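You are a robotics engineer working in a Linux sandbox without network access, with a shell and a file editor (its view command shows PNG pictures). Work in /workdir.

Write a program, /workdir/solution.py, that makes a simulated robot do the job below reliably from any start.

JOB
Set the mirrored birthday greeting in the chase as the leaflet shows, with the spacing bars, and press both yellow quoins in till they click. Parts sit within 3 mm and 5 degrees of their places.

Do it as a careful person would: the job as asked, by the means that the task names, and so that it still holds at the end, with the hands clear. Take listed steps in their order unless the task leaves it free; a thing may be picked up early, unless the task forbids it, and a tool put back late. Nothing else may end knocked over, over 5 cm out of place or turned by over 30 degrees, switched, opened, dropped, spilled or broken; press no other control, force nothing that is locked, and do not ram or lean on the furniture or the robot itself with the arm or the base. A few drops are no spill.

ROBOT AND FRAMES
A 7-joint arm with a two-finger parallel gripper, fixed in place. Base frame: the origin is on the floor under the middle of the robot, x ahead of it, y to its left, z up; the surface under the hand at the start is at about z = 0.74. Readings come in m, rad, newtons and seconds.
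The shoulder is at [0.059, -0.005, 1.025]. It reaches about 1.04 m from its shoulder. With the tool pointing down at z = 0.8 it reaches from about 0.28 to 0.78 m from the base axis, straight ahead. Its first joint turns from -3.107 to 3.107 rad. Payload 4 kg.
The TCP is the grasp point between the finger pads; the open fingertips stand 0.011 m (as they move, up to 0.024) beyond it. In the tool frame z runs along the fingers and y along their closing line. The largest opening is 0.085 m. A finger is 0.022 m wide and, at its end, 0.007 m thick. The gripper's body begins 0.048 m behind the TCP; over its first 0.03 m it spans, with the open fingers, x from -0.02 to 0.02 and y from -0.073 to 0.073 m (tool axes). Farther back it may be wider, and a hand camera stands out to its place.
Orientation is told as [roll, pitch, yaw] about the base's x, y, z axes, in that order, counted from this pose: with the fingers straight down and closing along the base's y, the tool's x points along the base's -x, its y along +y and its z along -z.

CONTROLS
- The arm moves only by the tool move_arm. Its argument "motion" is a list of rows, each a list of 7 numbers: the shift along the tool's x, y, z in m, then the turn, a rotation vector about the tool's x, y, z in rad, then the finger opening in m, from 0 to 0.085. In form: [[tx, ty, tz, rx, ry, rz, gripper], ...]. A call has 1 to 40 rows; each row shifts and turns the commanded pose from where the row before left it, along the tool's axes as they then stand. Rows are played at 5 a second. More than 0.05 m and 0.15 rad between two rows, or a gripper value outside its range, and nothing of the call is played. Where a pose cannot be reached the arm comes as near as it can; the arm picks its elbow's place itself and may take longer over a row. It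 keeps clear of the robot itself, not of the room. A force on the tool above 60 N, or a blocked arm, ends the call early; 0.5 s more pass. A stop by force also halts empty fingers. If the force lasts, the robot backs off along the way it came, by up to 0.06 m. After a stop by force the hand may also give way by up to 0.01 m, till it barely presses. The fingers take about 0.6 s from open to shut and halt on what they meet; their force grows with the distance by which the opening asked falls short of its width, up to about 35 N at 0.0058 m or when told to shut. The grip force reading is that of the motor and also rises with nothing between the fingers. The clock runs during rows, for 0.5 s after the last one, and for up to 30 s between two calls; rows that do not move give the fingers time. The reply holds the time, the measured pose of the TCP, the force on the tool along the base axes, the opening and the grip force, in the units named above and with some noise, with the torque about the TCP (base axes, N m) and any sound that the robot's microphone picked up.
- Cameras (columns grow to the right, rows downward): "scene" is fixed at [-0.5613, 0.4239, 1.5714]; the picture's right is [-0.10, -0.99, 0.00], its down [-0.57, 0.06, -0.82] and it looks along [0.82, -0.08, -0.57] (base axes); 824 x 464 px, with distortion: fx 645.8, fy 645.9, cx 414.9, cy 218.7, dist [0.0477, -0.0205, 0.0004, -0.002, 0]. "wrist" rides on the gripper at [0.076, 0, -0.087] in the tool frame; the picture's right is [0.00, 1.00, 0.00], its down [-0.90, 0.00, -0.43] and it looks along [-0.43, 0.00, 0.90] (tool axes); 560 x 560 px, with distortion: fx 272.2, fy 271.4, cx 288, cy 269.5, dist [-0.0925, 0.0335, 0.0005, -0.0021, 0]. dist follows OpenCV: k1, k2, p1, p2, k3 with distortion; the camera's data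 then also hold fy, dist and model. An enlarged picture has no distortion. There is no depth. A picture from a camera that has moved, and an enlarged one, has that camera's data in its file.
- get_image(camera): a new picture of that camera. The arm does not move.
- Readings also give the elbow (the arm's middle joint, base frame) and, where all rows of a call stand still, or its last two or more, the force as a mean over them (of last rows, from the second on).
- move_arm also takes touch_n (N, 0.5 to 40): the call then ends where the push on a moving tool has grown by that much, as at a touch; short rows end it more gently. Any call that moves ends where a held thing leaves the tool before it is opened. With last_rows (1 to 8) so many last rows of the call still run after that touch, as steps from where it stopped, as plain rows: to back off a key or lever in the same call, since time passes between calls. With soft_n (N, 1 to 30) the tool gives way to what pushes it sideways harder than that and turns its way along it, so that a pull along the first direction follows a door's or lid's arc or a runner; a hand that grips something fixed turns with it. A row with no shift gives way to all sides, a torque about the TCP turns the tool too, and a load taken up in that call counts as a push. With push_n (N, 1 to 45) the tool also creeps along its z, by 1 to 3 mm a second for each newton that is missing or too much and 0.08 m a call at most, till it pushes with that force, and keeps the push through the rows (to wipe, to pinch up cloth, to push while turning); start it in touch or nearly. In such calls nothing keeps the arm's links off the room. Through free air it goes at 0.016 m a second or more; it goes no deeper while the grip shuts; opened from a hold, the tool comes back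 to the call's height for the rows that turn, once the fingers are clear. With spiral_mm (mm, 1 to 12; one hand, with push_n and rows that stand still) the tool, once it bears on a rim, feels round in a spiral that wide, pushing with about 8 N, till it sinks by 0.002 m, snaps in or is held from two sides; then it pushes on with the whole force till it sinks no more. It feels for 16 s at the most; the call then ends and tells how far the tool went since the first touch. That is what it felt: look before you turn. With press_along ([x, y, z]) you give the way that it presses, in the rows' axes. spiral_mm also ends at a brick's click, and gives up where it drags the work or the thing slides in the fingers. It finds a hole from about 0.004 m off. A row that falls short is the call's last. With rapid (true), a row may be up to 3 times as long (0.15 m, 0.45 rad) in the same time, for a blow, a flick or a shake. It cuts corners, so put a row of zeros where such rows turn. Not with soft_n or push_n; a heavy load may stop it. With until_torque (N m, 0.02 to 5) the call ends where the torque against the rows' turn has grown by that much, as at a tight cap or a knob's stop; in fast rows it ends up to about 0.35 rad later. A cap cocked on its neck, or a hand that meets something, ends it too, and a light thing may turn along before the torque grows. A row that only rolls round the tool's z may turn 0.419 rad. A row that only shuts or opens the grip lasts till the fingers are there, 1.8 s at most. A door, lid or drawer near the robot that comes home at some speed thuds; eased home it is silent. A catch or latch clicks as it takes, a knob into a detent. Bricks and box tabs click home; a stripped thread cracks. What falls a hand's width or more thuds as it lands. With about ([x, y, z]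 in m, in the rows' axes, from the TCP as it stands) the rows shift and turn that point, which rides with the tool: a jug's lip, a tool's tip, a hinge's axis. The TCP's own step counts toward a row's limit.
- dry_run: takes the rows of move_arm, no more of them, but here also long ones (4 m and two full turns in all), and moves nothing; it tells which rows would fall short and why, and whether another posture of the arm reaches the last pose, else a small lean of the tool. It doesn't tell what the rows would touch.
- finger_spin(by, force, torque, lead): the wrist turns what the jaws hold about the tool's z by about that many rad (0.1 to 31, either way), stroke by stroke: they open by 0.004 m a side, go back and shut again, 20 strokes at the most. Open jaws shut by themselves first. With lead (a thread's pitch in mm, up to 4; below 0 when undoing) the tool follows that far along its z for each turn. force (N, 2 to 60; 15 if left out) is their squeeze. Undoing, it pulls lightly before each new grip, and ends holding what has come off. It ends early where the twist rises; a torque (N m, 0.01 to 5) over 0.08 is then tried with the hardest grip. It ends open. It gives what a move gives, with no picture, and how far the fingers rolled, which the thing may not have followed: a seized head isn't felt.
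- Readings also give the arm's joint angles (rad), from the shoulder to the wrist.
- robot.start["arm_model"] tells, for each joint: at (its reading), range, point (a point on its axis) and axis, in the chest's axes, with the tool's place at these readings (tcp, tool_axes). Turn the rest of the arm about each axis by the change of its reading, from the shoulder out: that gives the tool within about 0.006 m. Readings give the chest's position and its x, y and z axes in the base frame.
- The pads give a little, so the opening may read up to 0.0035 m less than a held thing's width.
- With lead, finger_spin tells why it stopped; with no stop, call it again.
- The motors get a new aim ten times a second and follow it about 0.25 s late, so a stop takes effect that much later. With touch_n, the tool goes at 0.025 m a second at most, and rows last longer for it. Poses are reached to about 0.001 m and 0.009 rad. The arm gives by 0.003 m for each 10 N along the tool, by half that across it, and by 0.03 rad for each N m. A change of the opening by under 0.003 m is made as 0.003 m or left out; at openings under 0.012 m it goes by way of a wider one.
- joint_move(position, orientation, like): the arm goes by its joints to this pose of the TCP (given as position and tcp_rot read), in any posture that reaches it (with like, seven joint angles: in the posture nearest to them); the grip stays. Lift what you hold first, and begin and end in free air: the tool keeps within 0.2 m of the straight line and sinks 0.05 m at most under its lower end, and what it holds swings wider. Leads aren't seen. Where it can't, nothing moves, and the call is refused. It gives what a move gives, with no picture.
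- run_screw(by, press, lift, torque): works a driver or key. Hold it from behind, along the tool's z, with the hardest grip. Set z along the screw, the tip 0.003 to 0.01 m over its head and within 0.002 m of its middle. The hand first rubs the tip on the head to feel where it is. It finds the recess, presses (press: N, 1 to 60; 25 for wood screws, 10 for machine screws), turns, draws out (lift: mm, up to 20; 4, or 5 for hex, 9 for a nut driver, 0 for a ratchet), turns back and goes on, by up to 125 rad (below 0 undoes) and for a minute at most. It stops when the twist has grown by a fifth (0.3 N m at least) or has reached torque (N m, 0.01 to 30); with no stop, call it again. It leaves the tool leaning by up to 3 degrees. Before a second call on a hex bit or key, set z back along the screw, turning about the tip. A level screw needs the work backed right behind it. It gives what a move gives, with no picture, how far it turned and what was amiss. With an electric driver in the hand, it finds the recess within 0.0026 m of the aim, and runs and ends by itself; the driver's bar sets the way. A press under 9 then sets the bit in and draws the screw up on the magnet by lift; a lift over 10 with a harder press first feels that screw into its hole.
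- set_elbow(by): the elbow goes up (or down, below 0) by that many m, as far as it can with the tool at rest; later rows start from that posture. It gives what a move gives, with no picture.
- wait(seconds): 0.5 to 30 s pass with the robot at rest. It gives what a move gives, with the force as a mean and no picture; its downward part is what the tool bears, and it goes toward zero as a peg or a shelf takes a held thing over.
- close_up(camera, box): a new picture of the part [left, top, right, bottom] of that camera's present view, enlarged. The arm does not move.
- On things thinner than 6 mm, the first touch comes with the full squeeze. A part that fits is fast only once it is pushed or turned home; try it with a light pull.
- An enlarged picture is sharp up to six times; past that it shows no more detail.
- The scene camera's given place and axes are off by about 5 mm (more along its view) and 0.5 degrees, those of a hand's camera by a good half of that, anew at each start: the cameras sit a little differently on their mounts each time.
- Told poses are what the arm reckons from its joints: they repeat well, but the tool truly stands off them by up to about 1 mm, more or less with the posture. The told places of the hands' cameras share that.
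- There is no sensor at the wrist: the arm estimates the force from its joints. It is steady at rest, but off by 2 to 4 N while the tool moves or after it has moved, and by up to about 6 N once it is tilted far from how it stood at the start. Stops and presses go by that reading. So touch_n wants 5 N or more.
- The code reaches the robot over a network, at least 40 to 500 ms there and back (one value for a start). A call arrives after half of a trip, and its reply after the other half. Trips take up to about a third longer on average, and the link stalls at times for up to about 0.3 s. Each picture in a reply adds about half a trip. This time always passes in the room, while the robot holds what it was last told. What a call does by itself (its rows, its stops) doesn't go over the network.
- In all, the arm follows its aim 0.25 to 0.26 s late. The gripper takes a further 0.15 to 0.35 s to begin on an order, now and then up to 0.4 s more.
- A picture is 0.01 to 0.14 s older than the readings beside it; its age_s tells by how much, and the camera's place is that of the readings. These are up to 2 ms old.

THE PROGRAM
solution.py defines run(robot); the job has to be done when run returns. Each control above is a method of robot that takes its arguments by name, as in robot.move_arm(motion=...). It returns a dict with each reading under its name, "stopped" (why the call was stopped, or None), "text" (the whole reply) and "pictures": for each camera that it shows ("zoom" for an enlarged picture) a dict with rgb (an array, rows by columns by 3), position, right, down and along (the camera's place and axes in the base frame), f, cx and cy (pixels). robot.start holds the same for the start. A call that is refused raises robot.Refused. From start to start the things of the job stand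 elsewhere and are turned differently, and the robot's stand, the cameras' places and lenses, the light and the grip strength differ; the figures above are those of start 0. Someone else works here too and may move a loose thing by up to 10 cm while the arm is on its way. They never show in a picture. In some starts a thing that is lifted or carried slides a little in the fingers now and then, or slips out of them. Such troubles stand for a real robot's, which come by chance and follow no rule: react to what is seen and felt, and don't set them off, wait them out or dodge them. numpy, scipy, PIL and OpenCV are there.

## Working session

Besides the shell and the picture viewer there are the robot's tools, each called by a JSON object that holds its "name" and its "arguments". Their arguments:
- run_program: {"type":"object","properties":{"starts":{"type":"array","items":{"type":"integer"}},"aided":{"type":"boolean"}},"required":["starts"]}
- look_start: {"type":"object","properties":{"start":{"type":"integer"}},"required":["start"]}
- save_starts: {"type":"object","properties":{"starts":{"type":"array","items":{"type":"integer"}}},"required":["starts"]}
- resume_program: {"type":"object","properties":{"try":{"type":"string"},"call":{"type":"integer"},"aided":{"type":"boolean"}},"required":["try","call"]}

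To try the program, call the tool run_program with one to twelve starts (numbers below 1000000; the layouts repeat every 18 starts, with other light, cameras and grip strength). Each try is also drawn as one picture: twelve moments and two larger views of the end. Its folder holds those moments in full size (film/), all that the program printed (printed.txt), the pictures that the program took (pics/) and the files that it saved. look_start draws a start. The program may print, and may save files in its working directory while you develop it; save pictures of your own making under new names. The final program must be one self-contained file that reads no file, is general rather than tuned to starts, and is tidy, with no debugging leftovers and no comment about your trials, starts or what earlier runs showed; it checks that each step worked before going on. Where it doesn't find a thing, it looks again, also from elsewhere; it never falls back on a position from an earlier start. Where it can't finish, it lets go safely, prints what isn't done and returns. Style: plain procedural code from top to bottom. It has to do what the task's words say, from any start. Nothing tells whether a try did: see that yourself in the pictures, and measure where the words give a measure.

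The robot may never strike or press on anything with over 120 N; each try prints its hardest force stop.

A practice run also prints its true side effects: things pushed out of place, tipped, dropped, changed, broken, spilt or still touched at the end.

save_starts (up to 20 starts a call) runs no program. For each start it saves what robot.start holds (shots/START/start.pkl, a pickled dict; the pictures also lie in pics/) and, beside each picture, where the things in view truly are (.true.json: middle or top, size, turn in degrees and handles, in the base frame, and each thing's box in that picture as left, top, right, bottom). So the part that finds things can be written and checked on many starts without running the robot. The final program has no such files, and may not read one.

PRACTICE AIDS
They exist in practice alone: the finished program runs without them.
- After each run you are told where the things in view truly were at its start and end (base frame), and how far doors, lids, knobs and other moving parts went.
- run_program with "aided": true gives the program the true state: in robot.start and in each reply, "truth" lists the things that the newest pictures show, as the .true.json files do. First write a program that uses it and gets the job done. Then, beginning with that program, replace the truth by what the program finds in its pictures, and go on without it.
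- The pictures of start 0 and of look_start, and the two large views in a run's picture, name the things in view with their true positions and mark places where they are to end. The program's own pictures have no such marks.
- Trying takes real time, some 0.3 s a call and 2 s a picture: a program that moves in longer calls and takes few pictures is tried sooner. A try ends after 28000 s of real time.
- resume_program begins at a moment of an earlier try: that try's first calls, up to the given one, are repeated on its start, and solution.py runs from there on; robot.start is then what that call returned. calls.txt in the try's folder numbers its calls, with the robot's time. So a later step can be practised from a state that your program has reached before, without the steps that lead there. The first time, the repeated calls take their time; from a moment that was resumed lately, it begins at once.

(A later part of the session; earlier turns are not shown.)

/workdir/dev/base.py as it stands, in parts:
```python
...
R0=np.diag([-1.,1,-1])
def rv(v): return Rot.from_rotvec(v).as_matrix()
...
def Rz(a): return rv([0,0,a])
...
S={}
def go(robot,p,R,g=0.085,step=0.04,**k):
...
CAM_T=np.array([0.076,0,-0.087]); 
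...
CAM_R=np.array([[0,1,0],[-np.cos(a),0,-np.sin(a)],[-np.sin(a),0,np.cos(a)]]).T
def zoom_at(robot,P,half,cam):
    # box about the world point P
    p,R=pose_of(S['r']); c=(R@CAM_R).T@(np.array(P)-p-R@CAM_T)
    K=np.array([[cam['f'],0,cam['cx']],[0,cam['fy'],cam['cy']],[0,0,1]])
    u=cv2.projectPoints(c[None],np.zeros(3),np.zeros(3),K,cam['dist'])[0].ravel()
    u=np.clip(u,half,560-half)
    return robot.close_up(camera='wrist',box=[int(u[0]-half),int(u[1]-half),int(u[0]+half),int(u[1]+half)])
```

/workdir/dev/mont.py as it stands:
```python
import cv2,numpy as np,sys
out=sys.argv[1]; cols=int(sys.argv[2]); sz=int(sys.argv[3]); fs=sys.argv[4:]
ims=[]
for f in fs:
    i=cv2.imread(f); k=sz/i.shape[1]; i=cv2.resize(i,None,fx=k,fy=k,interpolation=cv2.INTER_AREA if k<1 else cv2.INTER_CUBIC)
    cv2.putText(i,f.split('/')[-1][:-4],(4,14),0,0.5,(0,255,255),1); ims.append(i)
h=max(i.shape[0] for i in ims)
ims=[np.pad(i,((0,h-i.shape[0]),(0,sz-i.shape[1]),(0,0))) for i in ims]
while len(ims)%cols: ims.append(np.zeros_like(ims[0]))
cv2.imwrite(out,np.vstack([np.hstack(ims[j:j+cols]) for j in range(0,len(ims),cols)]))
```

View /workdir/v/a.png

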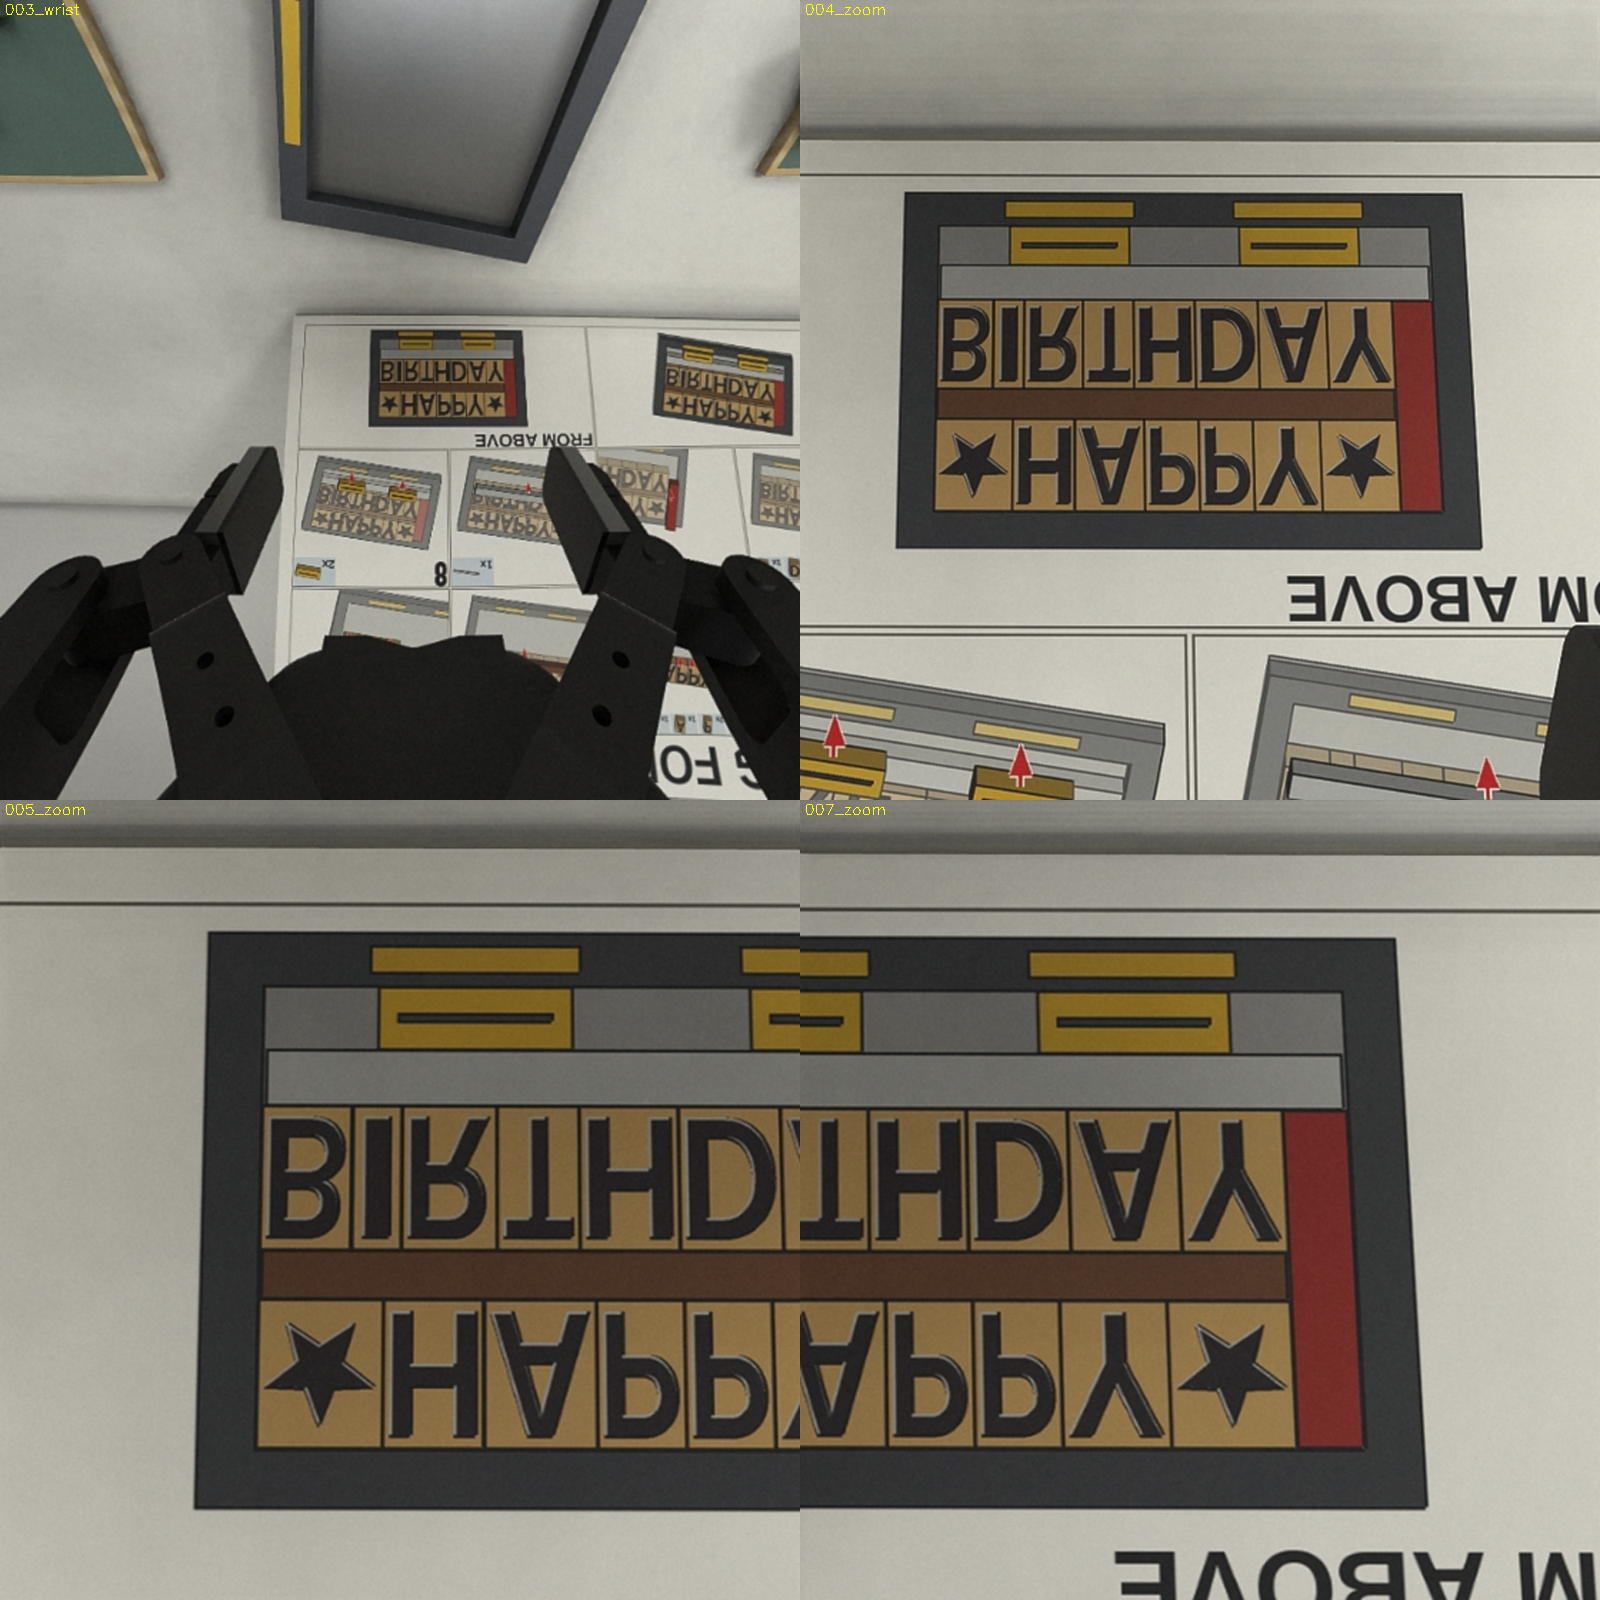

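```bash
cd /workdir; python3 - <<'E'
import cv2,numpy as np
im=cv2.imread('runs/005_start3/pics/004_zoom.png')
g=cv2.cvtColor(im,cv2.COLOR_BGR2GRAY).astype(np.float32)
from scipy.ndimage import map_coordinates as mc
c=np.array([[905-800,193],[1462-800,194],[1481-800,548],[896-800,548]])*0.7
L=[]
for i in range(4):
    p,q=c[i],c[(i+1)%4]; t=(q-p)/np.linalg.norm(q-p); n=np.array([t[1],-t[0]])
    pts=[]
    for s in np.linspace(.05,.95,40):
        o=np.linspace(-4,4,81); P=p+s*(q-p)+o[:,None]*n
        v=mc(g,[P[:,1],P[:,0]],order=1); d=np.gradient(v); k=np.argmax(d); w=np.clip(d,0,None)**2; w[abs(o-o[k])>1.5]=0
        pts.append((P*w[:,None]).sum(0)/w.sum())
    pts=np.array(pts); m=pts.mean(0); u=np.linalg.svd(pts-m)[2][1]; L.append([*u,-u@m])
cc=np.array([np.cross(L[i-1],L[i]) for i in range(4)]); cc=cc[:,:2]/cc[:,2:]
print(cc)
k=7
# image is upside down: top-left = (+x,-y)
dst=np.array([[112.5,-71.5],[-112.5,-71.5],[-112.5,71.5],[112.5,71.5]])
px=np.c_[(dst[:,0]+120)*k,(78-dst[:,1])*k]
H=cv2.getPerspectiveTransform(cc.astype('f'),px.astype('f'))
o=cv2.warpPerspective(im,H,(240*k,156*k),flags=cv2.INTER_CUBIC)
cv2.imwrite('v/plan.png',o)
G=cv2.cvtColor(o,cv2.COLOR_BGR2GRAY).astype(float)
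from scipy.signal import find_peaks
from scipy.ndimage import gaussian_filter1d as gf
def row(y0,y1):
    v=gf(G[int((78-y1)*k):int((78-y0)*k)].mean(0),1); print('row',y0,y1,np.round(find_peaks(-v,prominence=5)[0]/k-120,1))
def col(x0,x1):
    v=gf(G[:,int((x0+120)*k):int((x1+120)*k)].mean(1),1); print('col',x0,x1,np.round(78-find_peaks(-v,prominence=4)[0]/k,1))
row(22.3,23.2);row(55,56);row(12,18);row(7,8);row(-26.5,-25.8);row(-38,-30);row(-46,-43);row(-50,-49);row(-66,-62)
col(-96,-85);col(-80.5,-79.5);col(94,96);col(40,50);col(-5,5)
E
```

```text
[[ 72.58149634 133.68425432]
 [463.28544205 134.84845231]
 [477.53483864 384.75092625]
 [ 66.47642119 383.54318985]]
row 22.3 23.2 [-115.9 -111.7  -98.1  -82.   -51.7  -31.1  -25.6  -15.4   -4.4   13.9
   16.7   19.7   41.3   43.9   48.9   64.1   68.    73.9   98.3  103.1
  111.7]
row 55 56 [-111.9 -100.7  -98.1  -82.   -57.6  -51.7  -28.3  -25.6   -4.4   15.
   16.7   26.6   35.4   43.9   60.6   68.    84.4   98.3  111.9]
row 12 18 [-111.7  -98.1  -81.7   97.7  111.7]
row 7 8 [-111.9  -98.1  -82.1  -59.9  -55.9  -32.   -28.7  -10.    -3.7   12.
   18.4   20.6   40.6   45.1   58.    63.9   65.9   76.    83.9   98.3
  111.7]
row -26.5 -25.8 [-111.7  -98.1  -93.   -82.1  -55.9  -52.6  -44.3  -39.1  -28.7  -24.7
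   -3.7   18.3   20.6   38.4   40.6   57.3   63.9   76.    84.9   98.3
  111.7]
row -38 -30 [-111.7  -98.6  -97.3   80.1   97.3   98.4  111.7]
row -46 -43 [-111.7  -98.4  -76.9  -69.9  -24.7  -22.    20.1   22.    50.4   69.9
   79.3   98.4  111.6]
row -50 -49 [-111.7  -98.6  -69.9  -66.7  -64.6  -59.1  -27.3  -25.   -22.    19.3
   22.    25.1   27.1   29.3   64.6   66.7   69.7   79.9   96.3   98.4
  111.7]
row -66 -62 [-111.9  -72.   -22.   -19.7   19.6   69.9   72.   111.7]
col -96 -85 [ 70.7  57.  -26.7 -28.9 -41.  -42.9 -57.6 -70.7 -76.4]
col -80.5 -79.5 [ 70.7  69.4  57.1  51.7  49.3  41.9  29.3  23.9  20.9  13.9   9.3   5.
 -18.7 -26.9 -28.9 -37.4 -41.  -42.9 -57.6 -61.1 -70.7 -76.6]
col 94 96 [ 70.9  57.3  44.4  42.3  23.   21.   11.6   9.3   5.7 -22.7 -25.  -26.9
 -28.9 -41.  -54.  -57.4 -59.9 -70.7 -75.7]
col 40 50 [ 70.9  57.3  25.3  23.1  21.    9.3   1.1  -8.1 -22.7 -25.  -26.9 -29.
 -41.1 -43.1 -48.4 -50.  -52.  -57.3 -60.6 -65.9 -68.  -70.7 -73. ]
col -5 5 [ 70.7  57.3  49.7  39.1  24.4  21.    9.3   5.6  -9.7 -25.1 -26.9 -34.3
 -41.  -45.1 -57.4 -70.7 -76.3]
```

View /workdir/v/plan.png

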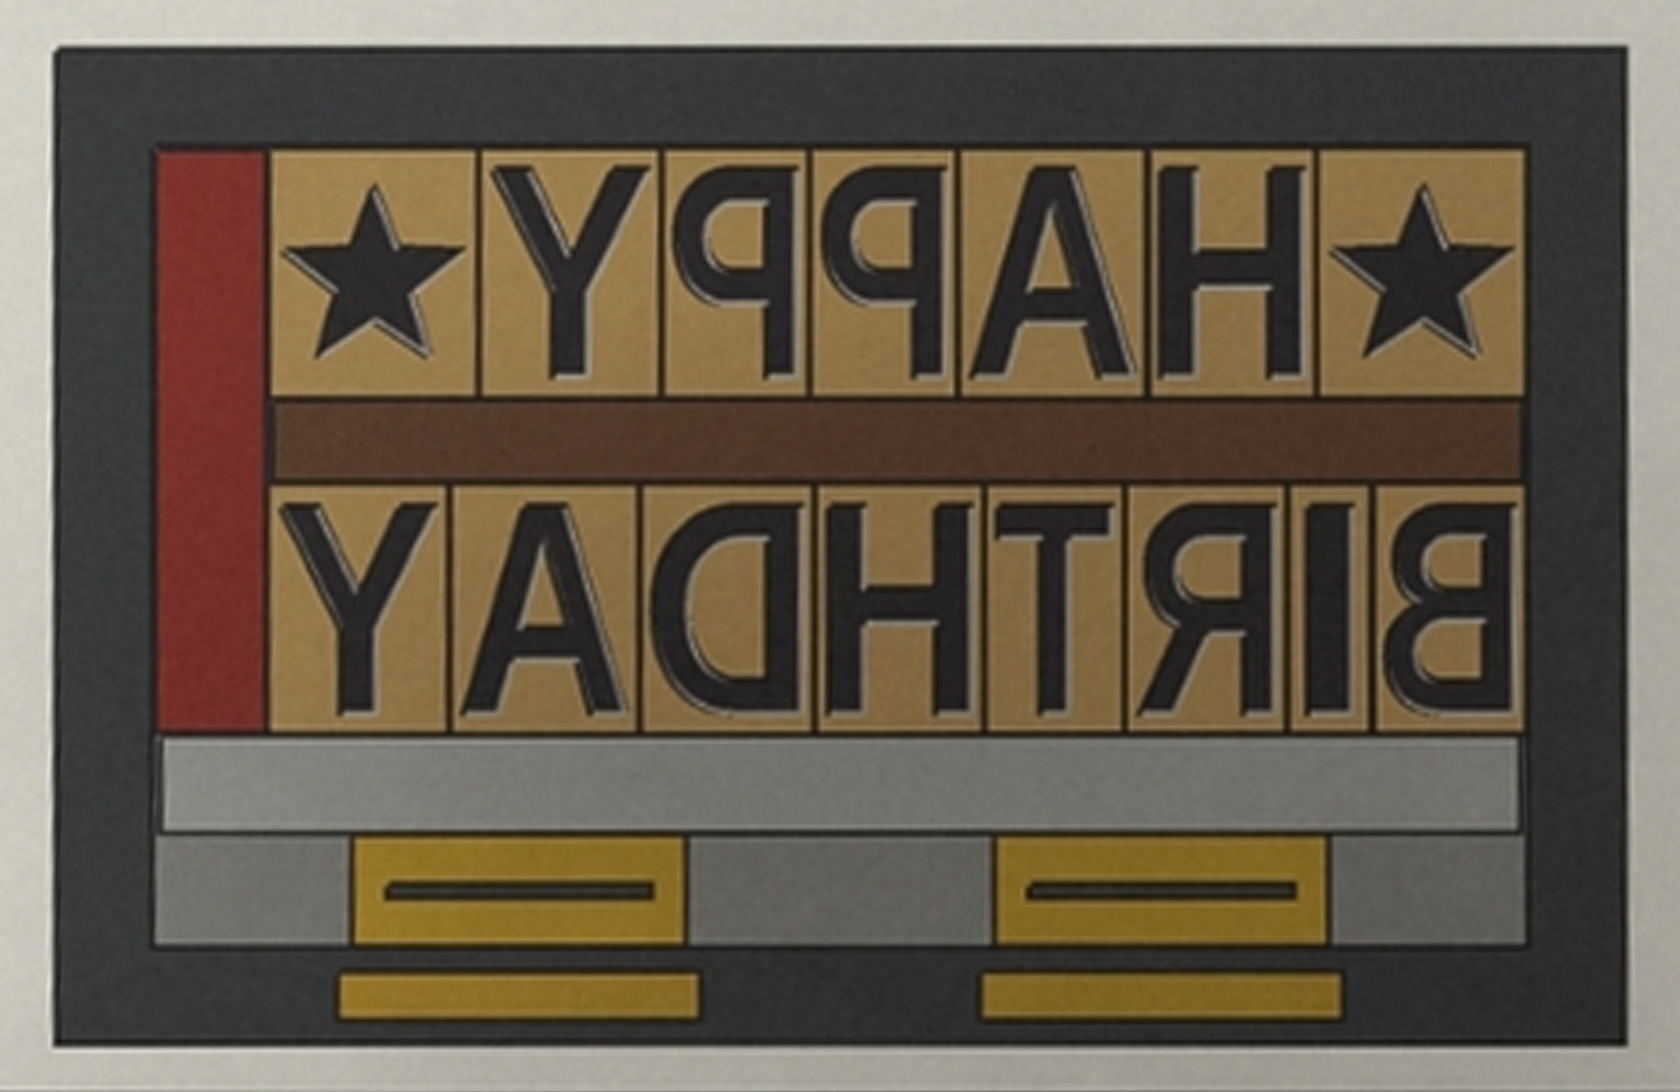

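```bash
cd /workdir; python3 dev/mont.py v/a.png 5 380 $(ls runs/005_start3/pics/*.png | sed -n 7,26p); python3 dev/mont.py v/b.png 5 380 $(ls runs/005_start3/pics/*.png | sed -n 27,41p)
```

```text
(no output)
```

View /workdir/v/a.png

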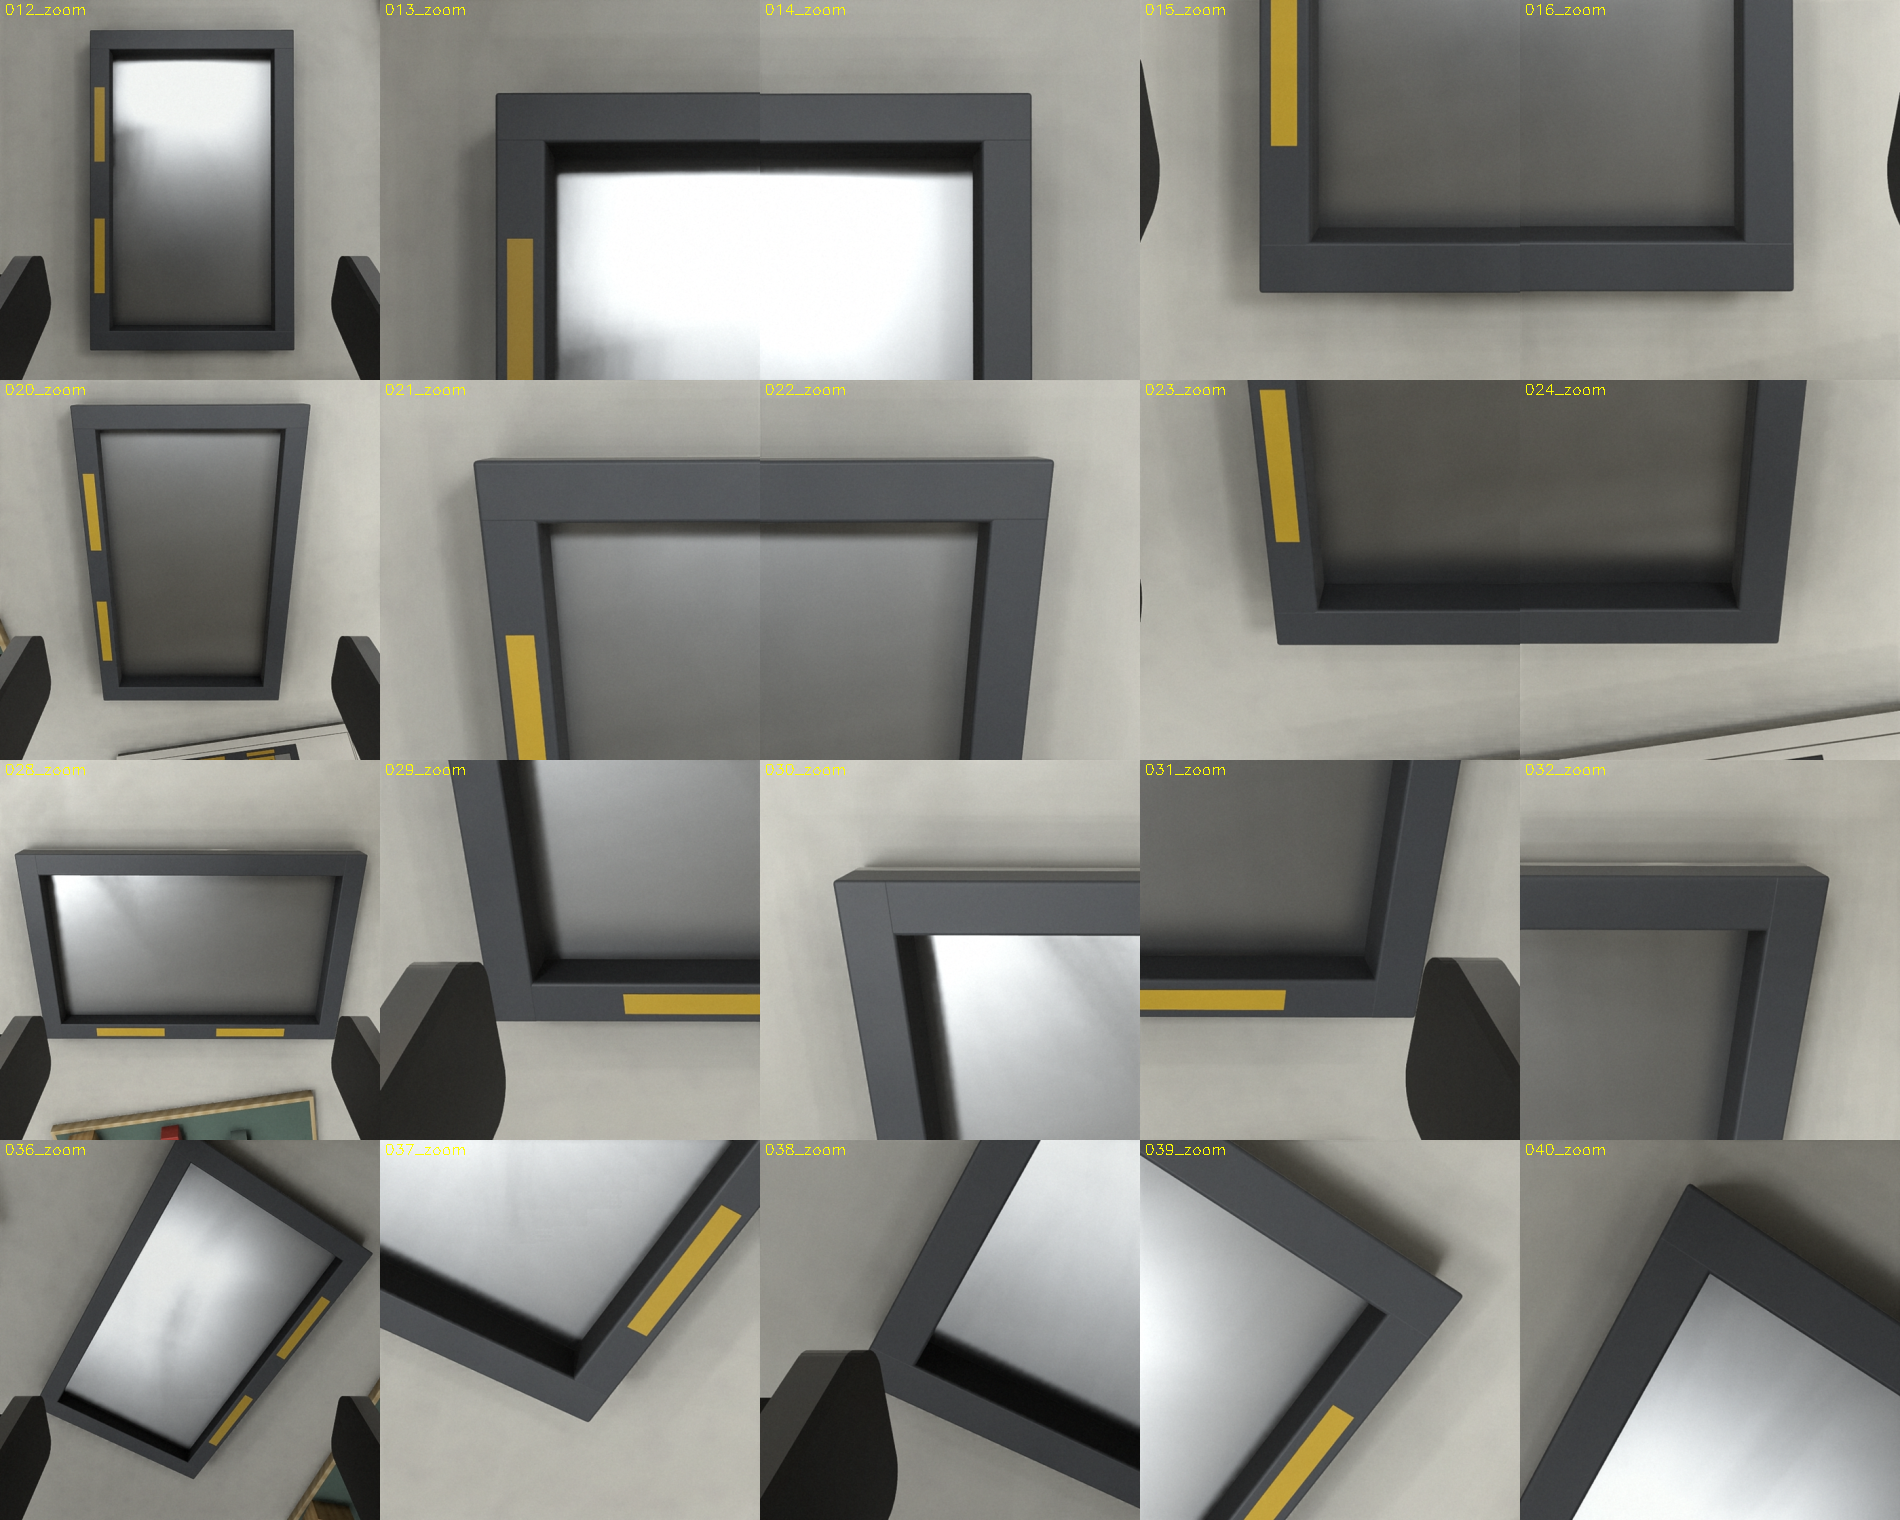

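View /workdir/v/b.png

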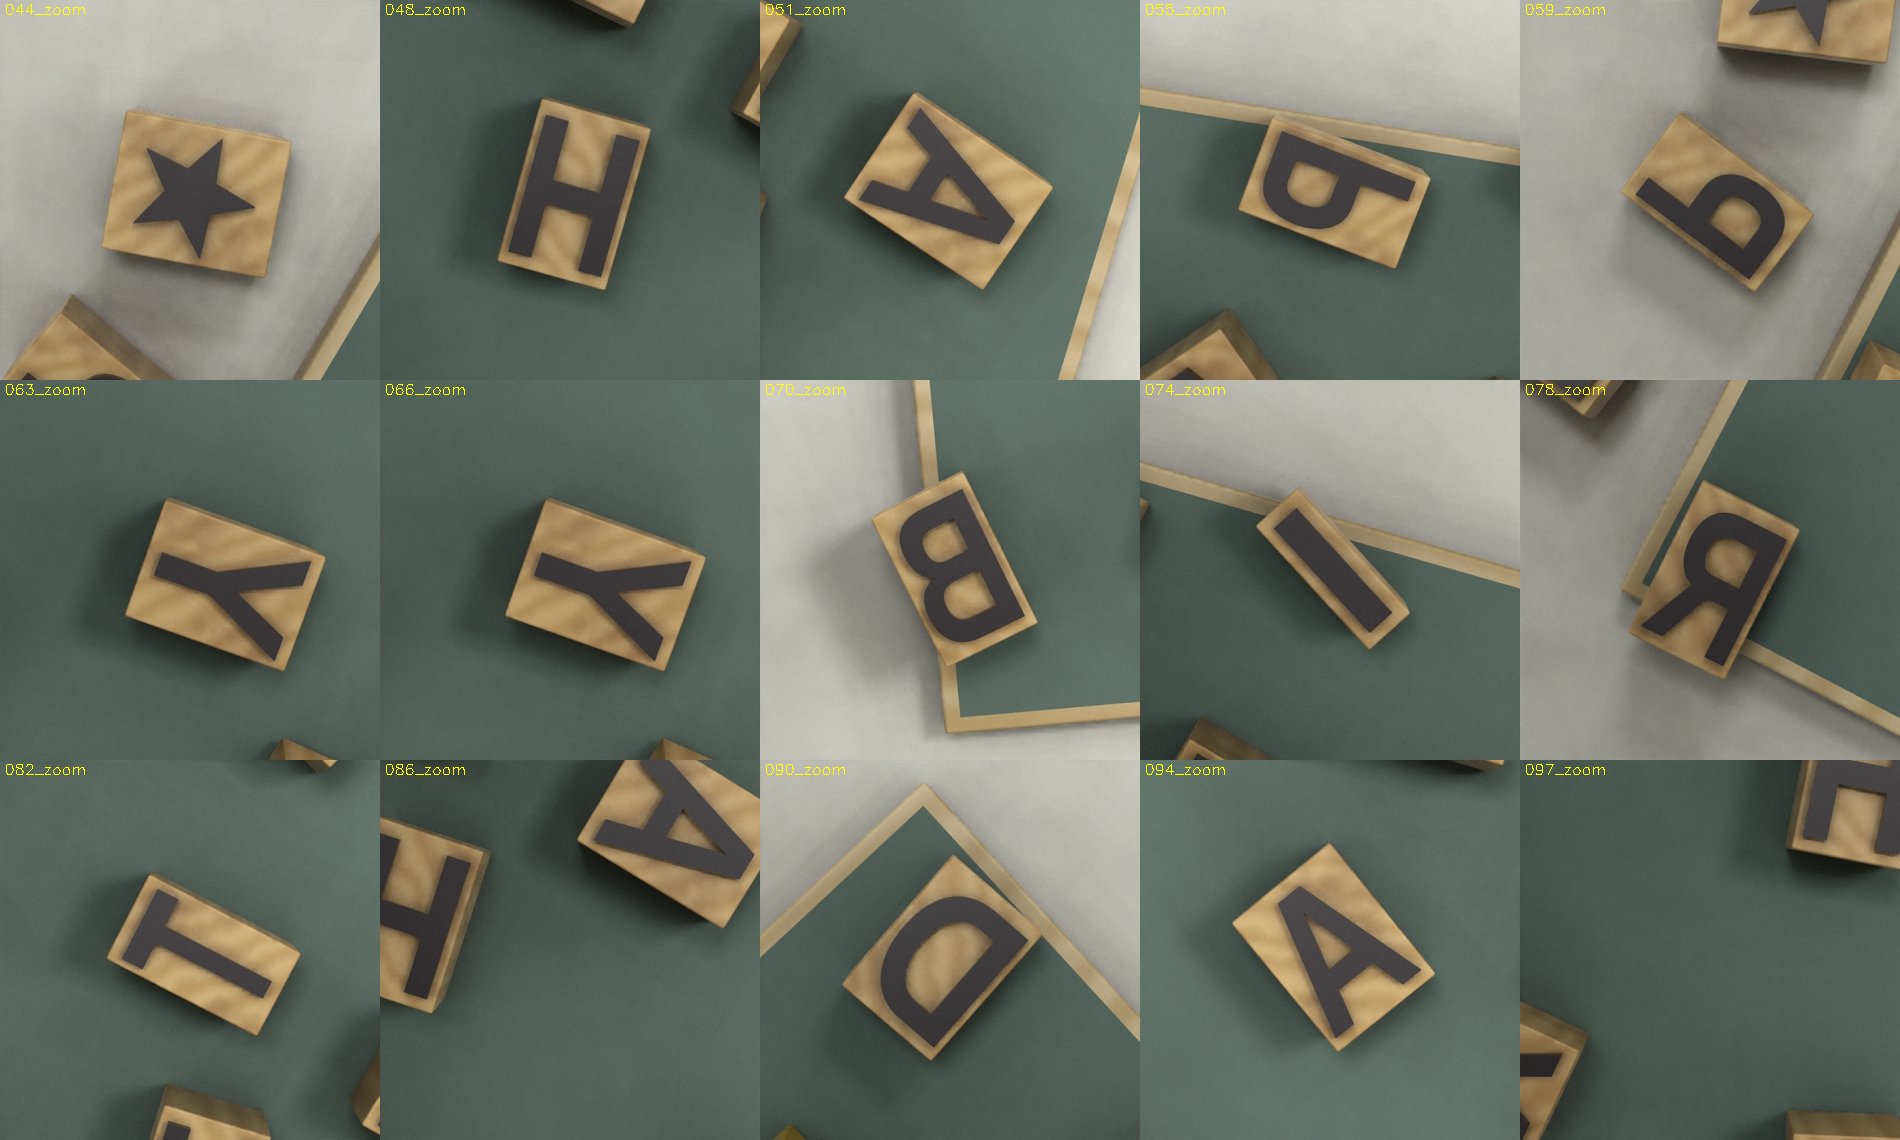

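```bash
cd /workdir; cat dev/base.py > solution.py; cat >> solution.py <<'E'
def view(robot,P,yaw,d,lean):
    R=Rz(yaw)@rv([0,a-lean,0])@R0
    c=np.array(P)-d*(R@CAM_R)[:,2]
    go(robot,c-R@CAM_T,R)
    S['r']=robot.wait(seconds=0.7)
LOG=[]
def snap(robot,tag,half,P=None):
    if P is None: r=robot.close_up(camera='wrist',box=[288-half,270-half,288+half,270+half])
    else: r=zoom_at(robot,P,half,S['cam'])
    LOG.append((tag,r['pictures']['zoom'],{k:v for k,v in S['r'].items() if k not in('truth','pictures')}))
def show(tag,r):
    S['r']=r
    print(tag,r['time_s'],r['position'],r['tcp_rot'],r['ft_force'],r['width'],r['grip_force'],r['stopped'])
def run(robot):
    S['r']=robot.start; S['cam']=robot.start['pictures']['wrist']
    show('go',go(robot,[0.33,0.22,0.85],Rz(0.0)@R0))
    for i in range(3): show('wait',robot.wait(seconds=0.5))
    for i in range(3): show('zero',robot.move_arm(motion=[[0,0,0,0,0,0,0.085]]))
    for i in range(6): show('x-.3',robot.move_arm(motion=[[-0.0003,0,0,0,0,0,0.085]]))
    for i in range(6): show('x+.3',robot.move_arm(motion=[[0.0003,0,0,0,0,0,0.085]]))
    for i in range(4): show('y+.3',robot.move_arm(motion=[[0,0.0003,0,0,0,0,0.085]]))
    for i in range(4): show('y-.3',robot.move_arm(motion=[[0,-0.0003,0,0,0,0,0.085]]))
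    for i in range(4): show('z+.3',robot.move_arm(motion=[[0,0,0.0003,0,0,0,0.085]]))
    for i in range(4): show('rz',robot.move_arm(motion=[[0,0,0,0,0,0.003,0.085]]))
    for i in range(4): show('ry',robot.move_arm(motion=[[0,0,0,0,0.003,0,0.085]]))
    for w in (0.085,0.06,0.04,0.016,0.0):
        show('go',go(robot,[0.36,0.26,0.78],Rz(0.0)@R0,w))
        show('w',robot.move_arm(motion=[[0,0,0,0,0,0,w]]))
        r=robot.move_arm(motion=[[0,0,0.002,0,0,0,w]]*20,touch_n=6); show('touch',r); print(r['text'][:400])
        show('wait',robot.wait(seconds=0.5))
        show('up',robot.move_arm(motion=[[0,0,-0.01,0,0,0,w]]))
        snap(robot,'fing',140)
    go(robot,[0.4,0.2,0.95],Rz(0.0)@R0)
    for P in ([0.52,0.16,0.755],[0.60,0.17,0.755],[0.44,0.07,0.75]):
      for yaw,lean in ((0.0,0.3),(-1.57,0.6),(-3.14,0.6),(-4.7,0.6)):
        view(robot,P,yaw,0.26,lean)
        snap(robot,'bars',110)
    pickle.dump(LOG,open('log.pkl','wb'))
E
```

```text
(no output)
```

{"name": "run_program", "arguments": {"starts": [3]}}

```text
start 3: the program ran to its end; ended at 136 s after 106 calls; force stops 0; side effects: none; picture: runs/006_start3/film.png
truly, at the start (base frame, m): steel chase middle [0.425, 0.381, 0.75], turned 34.0 degrees; star block middle [0.502, 0.018, 0.752], turned -26.0 degrees; letter h block middle [0.158, 0.572, 0.761], turned -48.0 degrees; letter a block middle [0.098, 0.585, 0.761], turned 29.0 degrees; letter p block middle [0.136, 0.449, 0.761], turned -145.0 degrees; letter p block middle [0.539, -0.015, 0.752], turned -56.0 degrees; letter y block middle [0.261, 0.573, 0.761], turned 28.0 degrees; star block middle [0.286, 0.633, 0.757], turned 19.0 degrees; letter b block middle [0.321, 0.528, 0.761], turned 158.0 degrees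; letter i block middle [0.086, 0.489, 0.761], turned 15.0 degrees; letter r block middle [0.602, 0.002, 0.761], turned 46.0 degrees; letter t block middle [0.129, 0.528, 0.761], turned -148.0 degrees; letter h block middle [0.133, 0.677, 0.761], turned -11.0 degrees; letter d block middle [0.461, 0.163, 0.761], turned 51.0 degrees; letter a block middle [0.186, 0.477, 0.761], turned -180.0 degrees; letter y block middle [0.217, 0.647, 0.761], turned -39.0 degrees
truly, at the end (base frame, m): steel chase middle [0.425, 0.381, 0.75], turned 34.0 degrees; star block middle [0.502, 0.018, 0.752], turned -26.0 degrees; letter h block middle [0.158, 0.572, 0.761], turned -48.0 degrees; letter a block middle [0.098, 0.585, 0.761], turned 29.0 degrees; letter p block middle [0.136, 0.449, 0.761], turned -145.0 degrees; letter p block middle [0.539, -0.015, 0.752], turned -56.0 degrees; letter y block middle [0.261, 0.573, 0.761], turned 28.0 degrees; star block middle [0.286, 0.633, 0.757], turned 19.0 degrees; letter b block middle [0.321, 0.528, 0.761], turned 158.0 degrees; letter i block middle [0.086, 0.489, 0.761], turned 15.0 degrees; letter r block middle [0.602, 0.002, 0.761], turned 46.0 degrees; letter t block middle [0.129, 0.528, 0.761], turned -148.0 degrees; letter h block middle [0.133, 0.677, 0.761], turned -11.0 degrees; letter d block middle [0.461, 0.163, 0.761], turned 51.0 degrees; letter a block middle [0.186, 0.477, 0.761], turned -180.0 degrees; letter y block middle [0.217, 0.647, 0.761], turned -39.0 degrees
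004] [-1.3, 2.9, 8.4] 0.0 28.9 None
w 71.8 [0.3608, 0.263, 0.7839] [0.007, -0.007, 0.003] [-1.2, 2.9, 8.4] 0.0 29.6 None
touch 73.1 [0.3609, 0.2629, 0.784] [0.007, -0.007, 0.003] [-0.5, 0.5, 0.8] 0.0 28.9 stopped in row 2: the force on the tool changed by as much as was asked; the commanded pose now lies on the row's line, as far along as the tool got
time_s: 73.1
position: [0.3609, 0.2629, 0.784]
tcp_rot: [0.007, -0.007, 0.003]
ft_force: [-0.5, 0.5, 0.8]
ft_torque: [-0.05, -0.15, 0.03]
width: 0.0
grip_force: 28.9
joint angles: [0.389, 0.679, -0.466, 2.004, 0.548, 0.572, 1.913]
elbow: [0.3049, 0.094, 1.3541]
joints allow a turn about the tool's z of: [6.283, -1.745]
chest position: [-0.0001, -0.0, 1.0248]
chest axes: [[1.0, 0.0, 0.0], [0.0, 1.0
wait 74.4 [0.3607, 0.263, 0.7839] [0.007, -0.007, 0.003] [-0.6, 0.5, 0.7] 0.0 29.1 None
up 75.4 [0.3606, 0.2631, 0.7936] [0.007, -0.009, 0.002] [-0.5, -0.4, 1.1] 0.0 29.1 None
go err mm [1.  0.1 0.1] rad [ 0.002 -0.002  0.004] None 77.7 [0.005, 0.398, -0.71, 1.801, 0.297, 1.049, 2.318]
go err mm [-0.4 -0.7 -0.8] rad [ 0.      0.0083 -0.004 ] None 79.5 [-0.042, 0.709, -0.616, 1.452, 0.333, 1.241, 2.525]
go err mm [ 0.3  0.3 -0.2] rad [ 0.0003 -0.0069  0.0021] None 84.7 [0.447, 0.665, -0.133, 1.429, 0.241, 1.138, 0.908]
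go err mm [1.  0.8 0.4] rad [-0.0049  0.0017  0.0008] None 90.0 [0.377, 0.794, 0.204, 1.171, -0.178, 1.347, -0.166]
go err mm [ 0.2 -0.5 -0.1] rad [ 0.0047  0.     -0.0072] None 95.2 [0.457, 0.56, 0.527, 1.698, -0.515, 1.012, -1.272]
go err mm [-0.2  1.   1. ] rad [-0.002   0.0033 -0.0037] None 101.1 [0.691, 0.92, 0.925, 1.143, -0.681, 1.531, -3.007]
go err mm [-11.9 -45.4   8.7] rad [0.1817 0.1809 1.2223] None 105.2 [0.841, 1.386, 1.929, 1.197, -1.471, 2.049, -3.058]
go err mm [-71.1  11.2   8.8] rad [ 3.4030e-01 -2.2000e-03  2.7713e+00] None 109.0 [0.841, 1.386, 1.927, 1.204, -1.466, 2.047, -3.06]
go err mm [ 0.5  1.4 -0.5] rad [ 0.0018 -0.0039  0.0032] None 114.6 [0.735, 1.056, 1.398, 1.403, -1.162, 1.595, -0.948]
go err mm [ 0.1 -0.3 -0.9] rad [-0.     -0.0047 -0.002 ] None 119.8 [1.005, 1.15, 1.791, 1.871, -0.991, 1.723, -2.201]
go err mm [ -6.2 -24.8   4.1] rad [0.0944 0.0942 0.6314] None 124.4 [1.035, 1.491, 2.161, 1.916, -1.199, 2.046, -3.056]
go err mm [-64.6  32.2   4.1] rad [ 1.5990e-01 -1.4000e-03  2.1897e+00] None 127.5 [1.033, 1.491, 2.161, 1.918, -1.199, 2.046, -3.061]
go err mm [-0.5 -0.1  0. ] rad [-0.0002 -0.004   0.0032] None 134.1 [0.801, 0.876, 1.543, 1.991, -1.002, 1.424, -0.456]
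```

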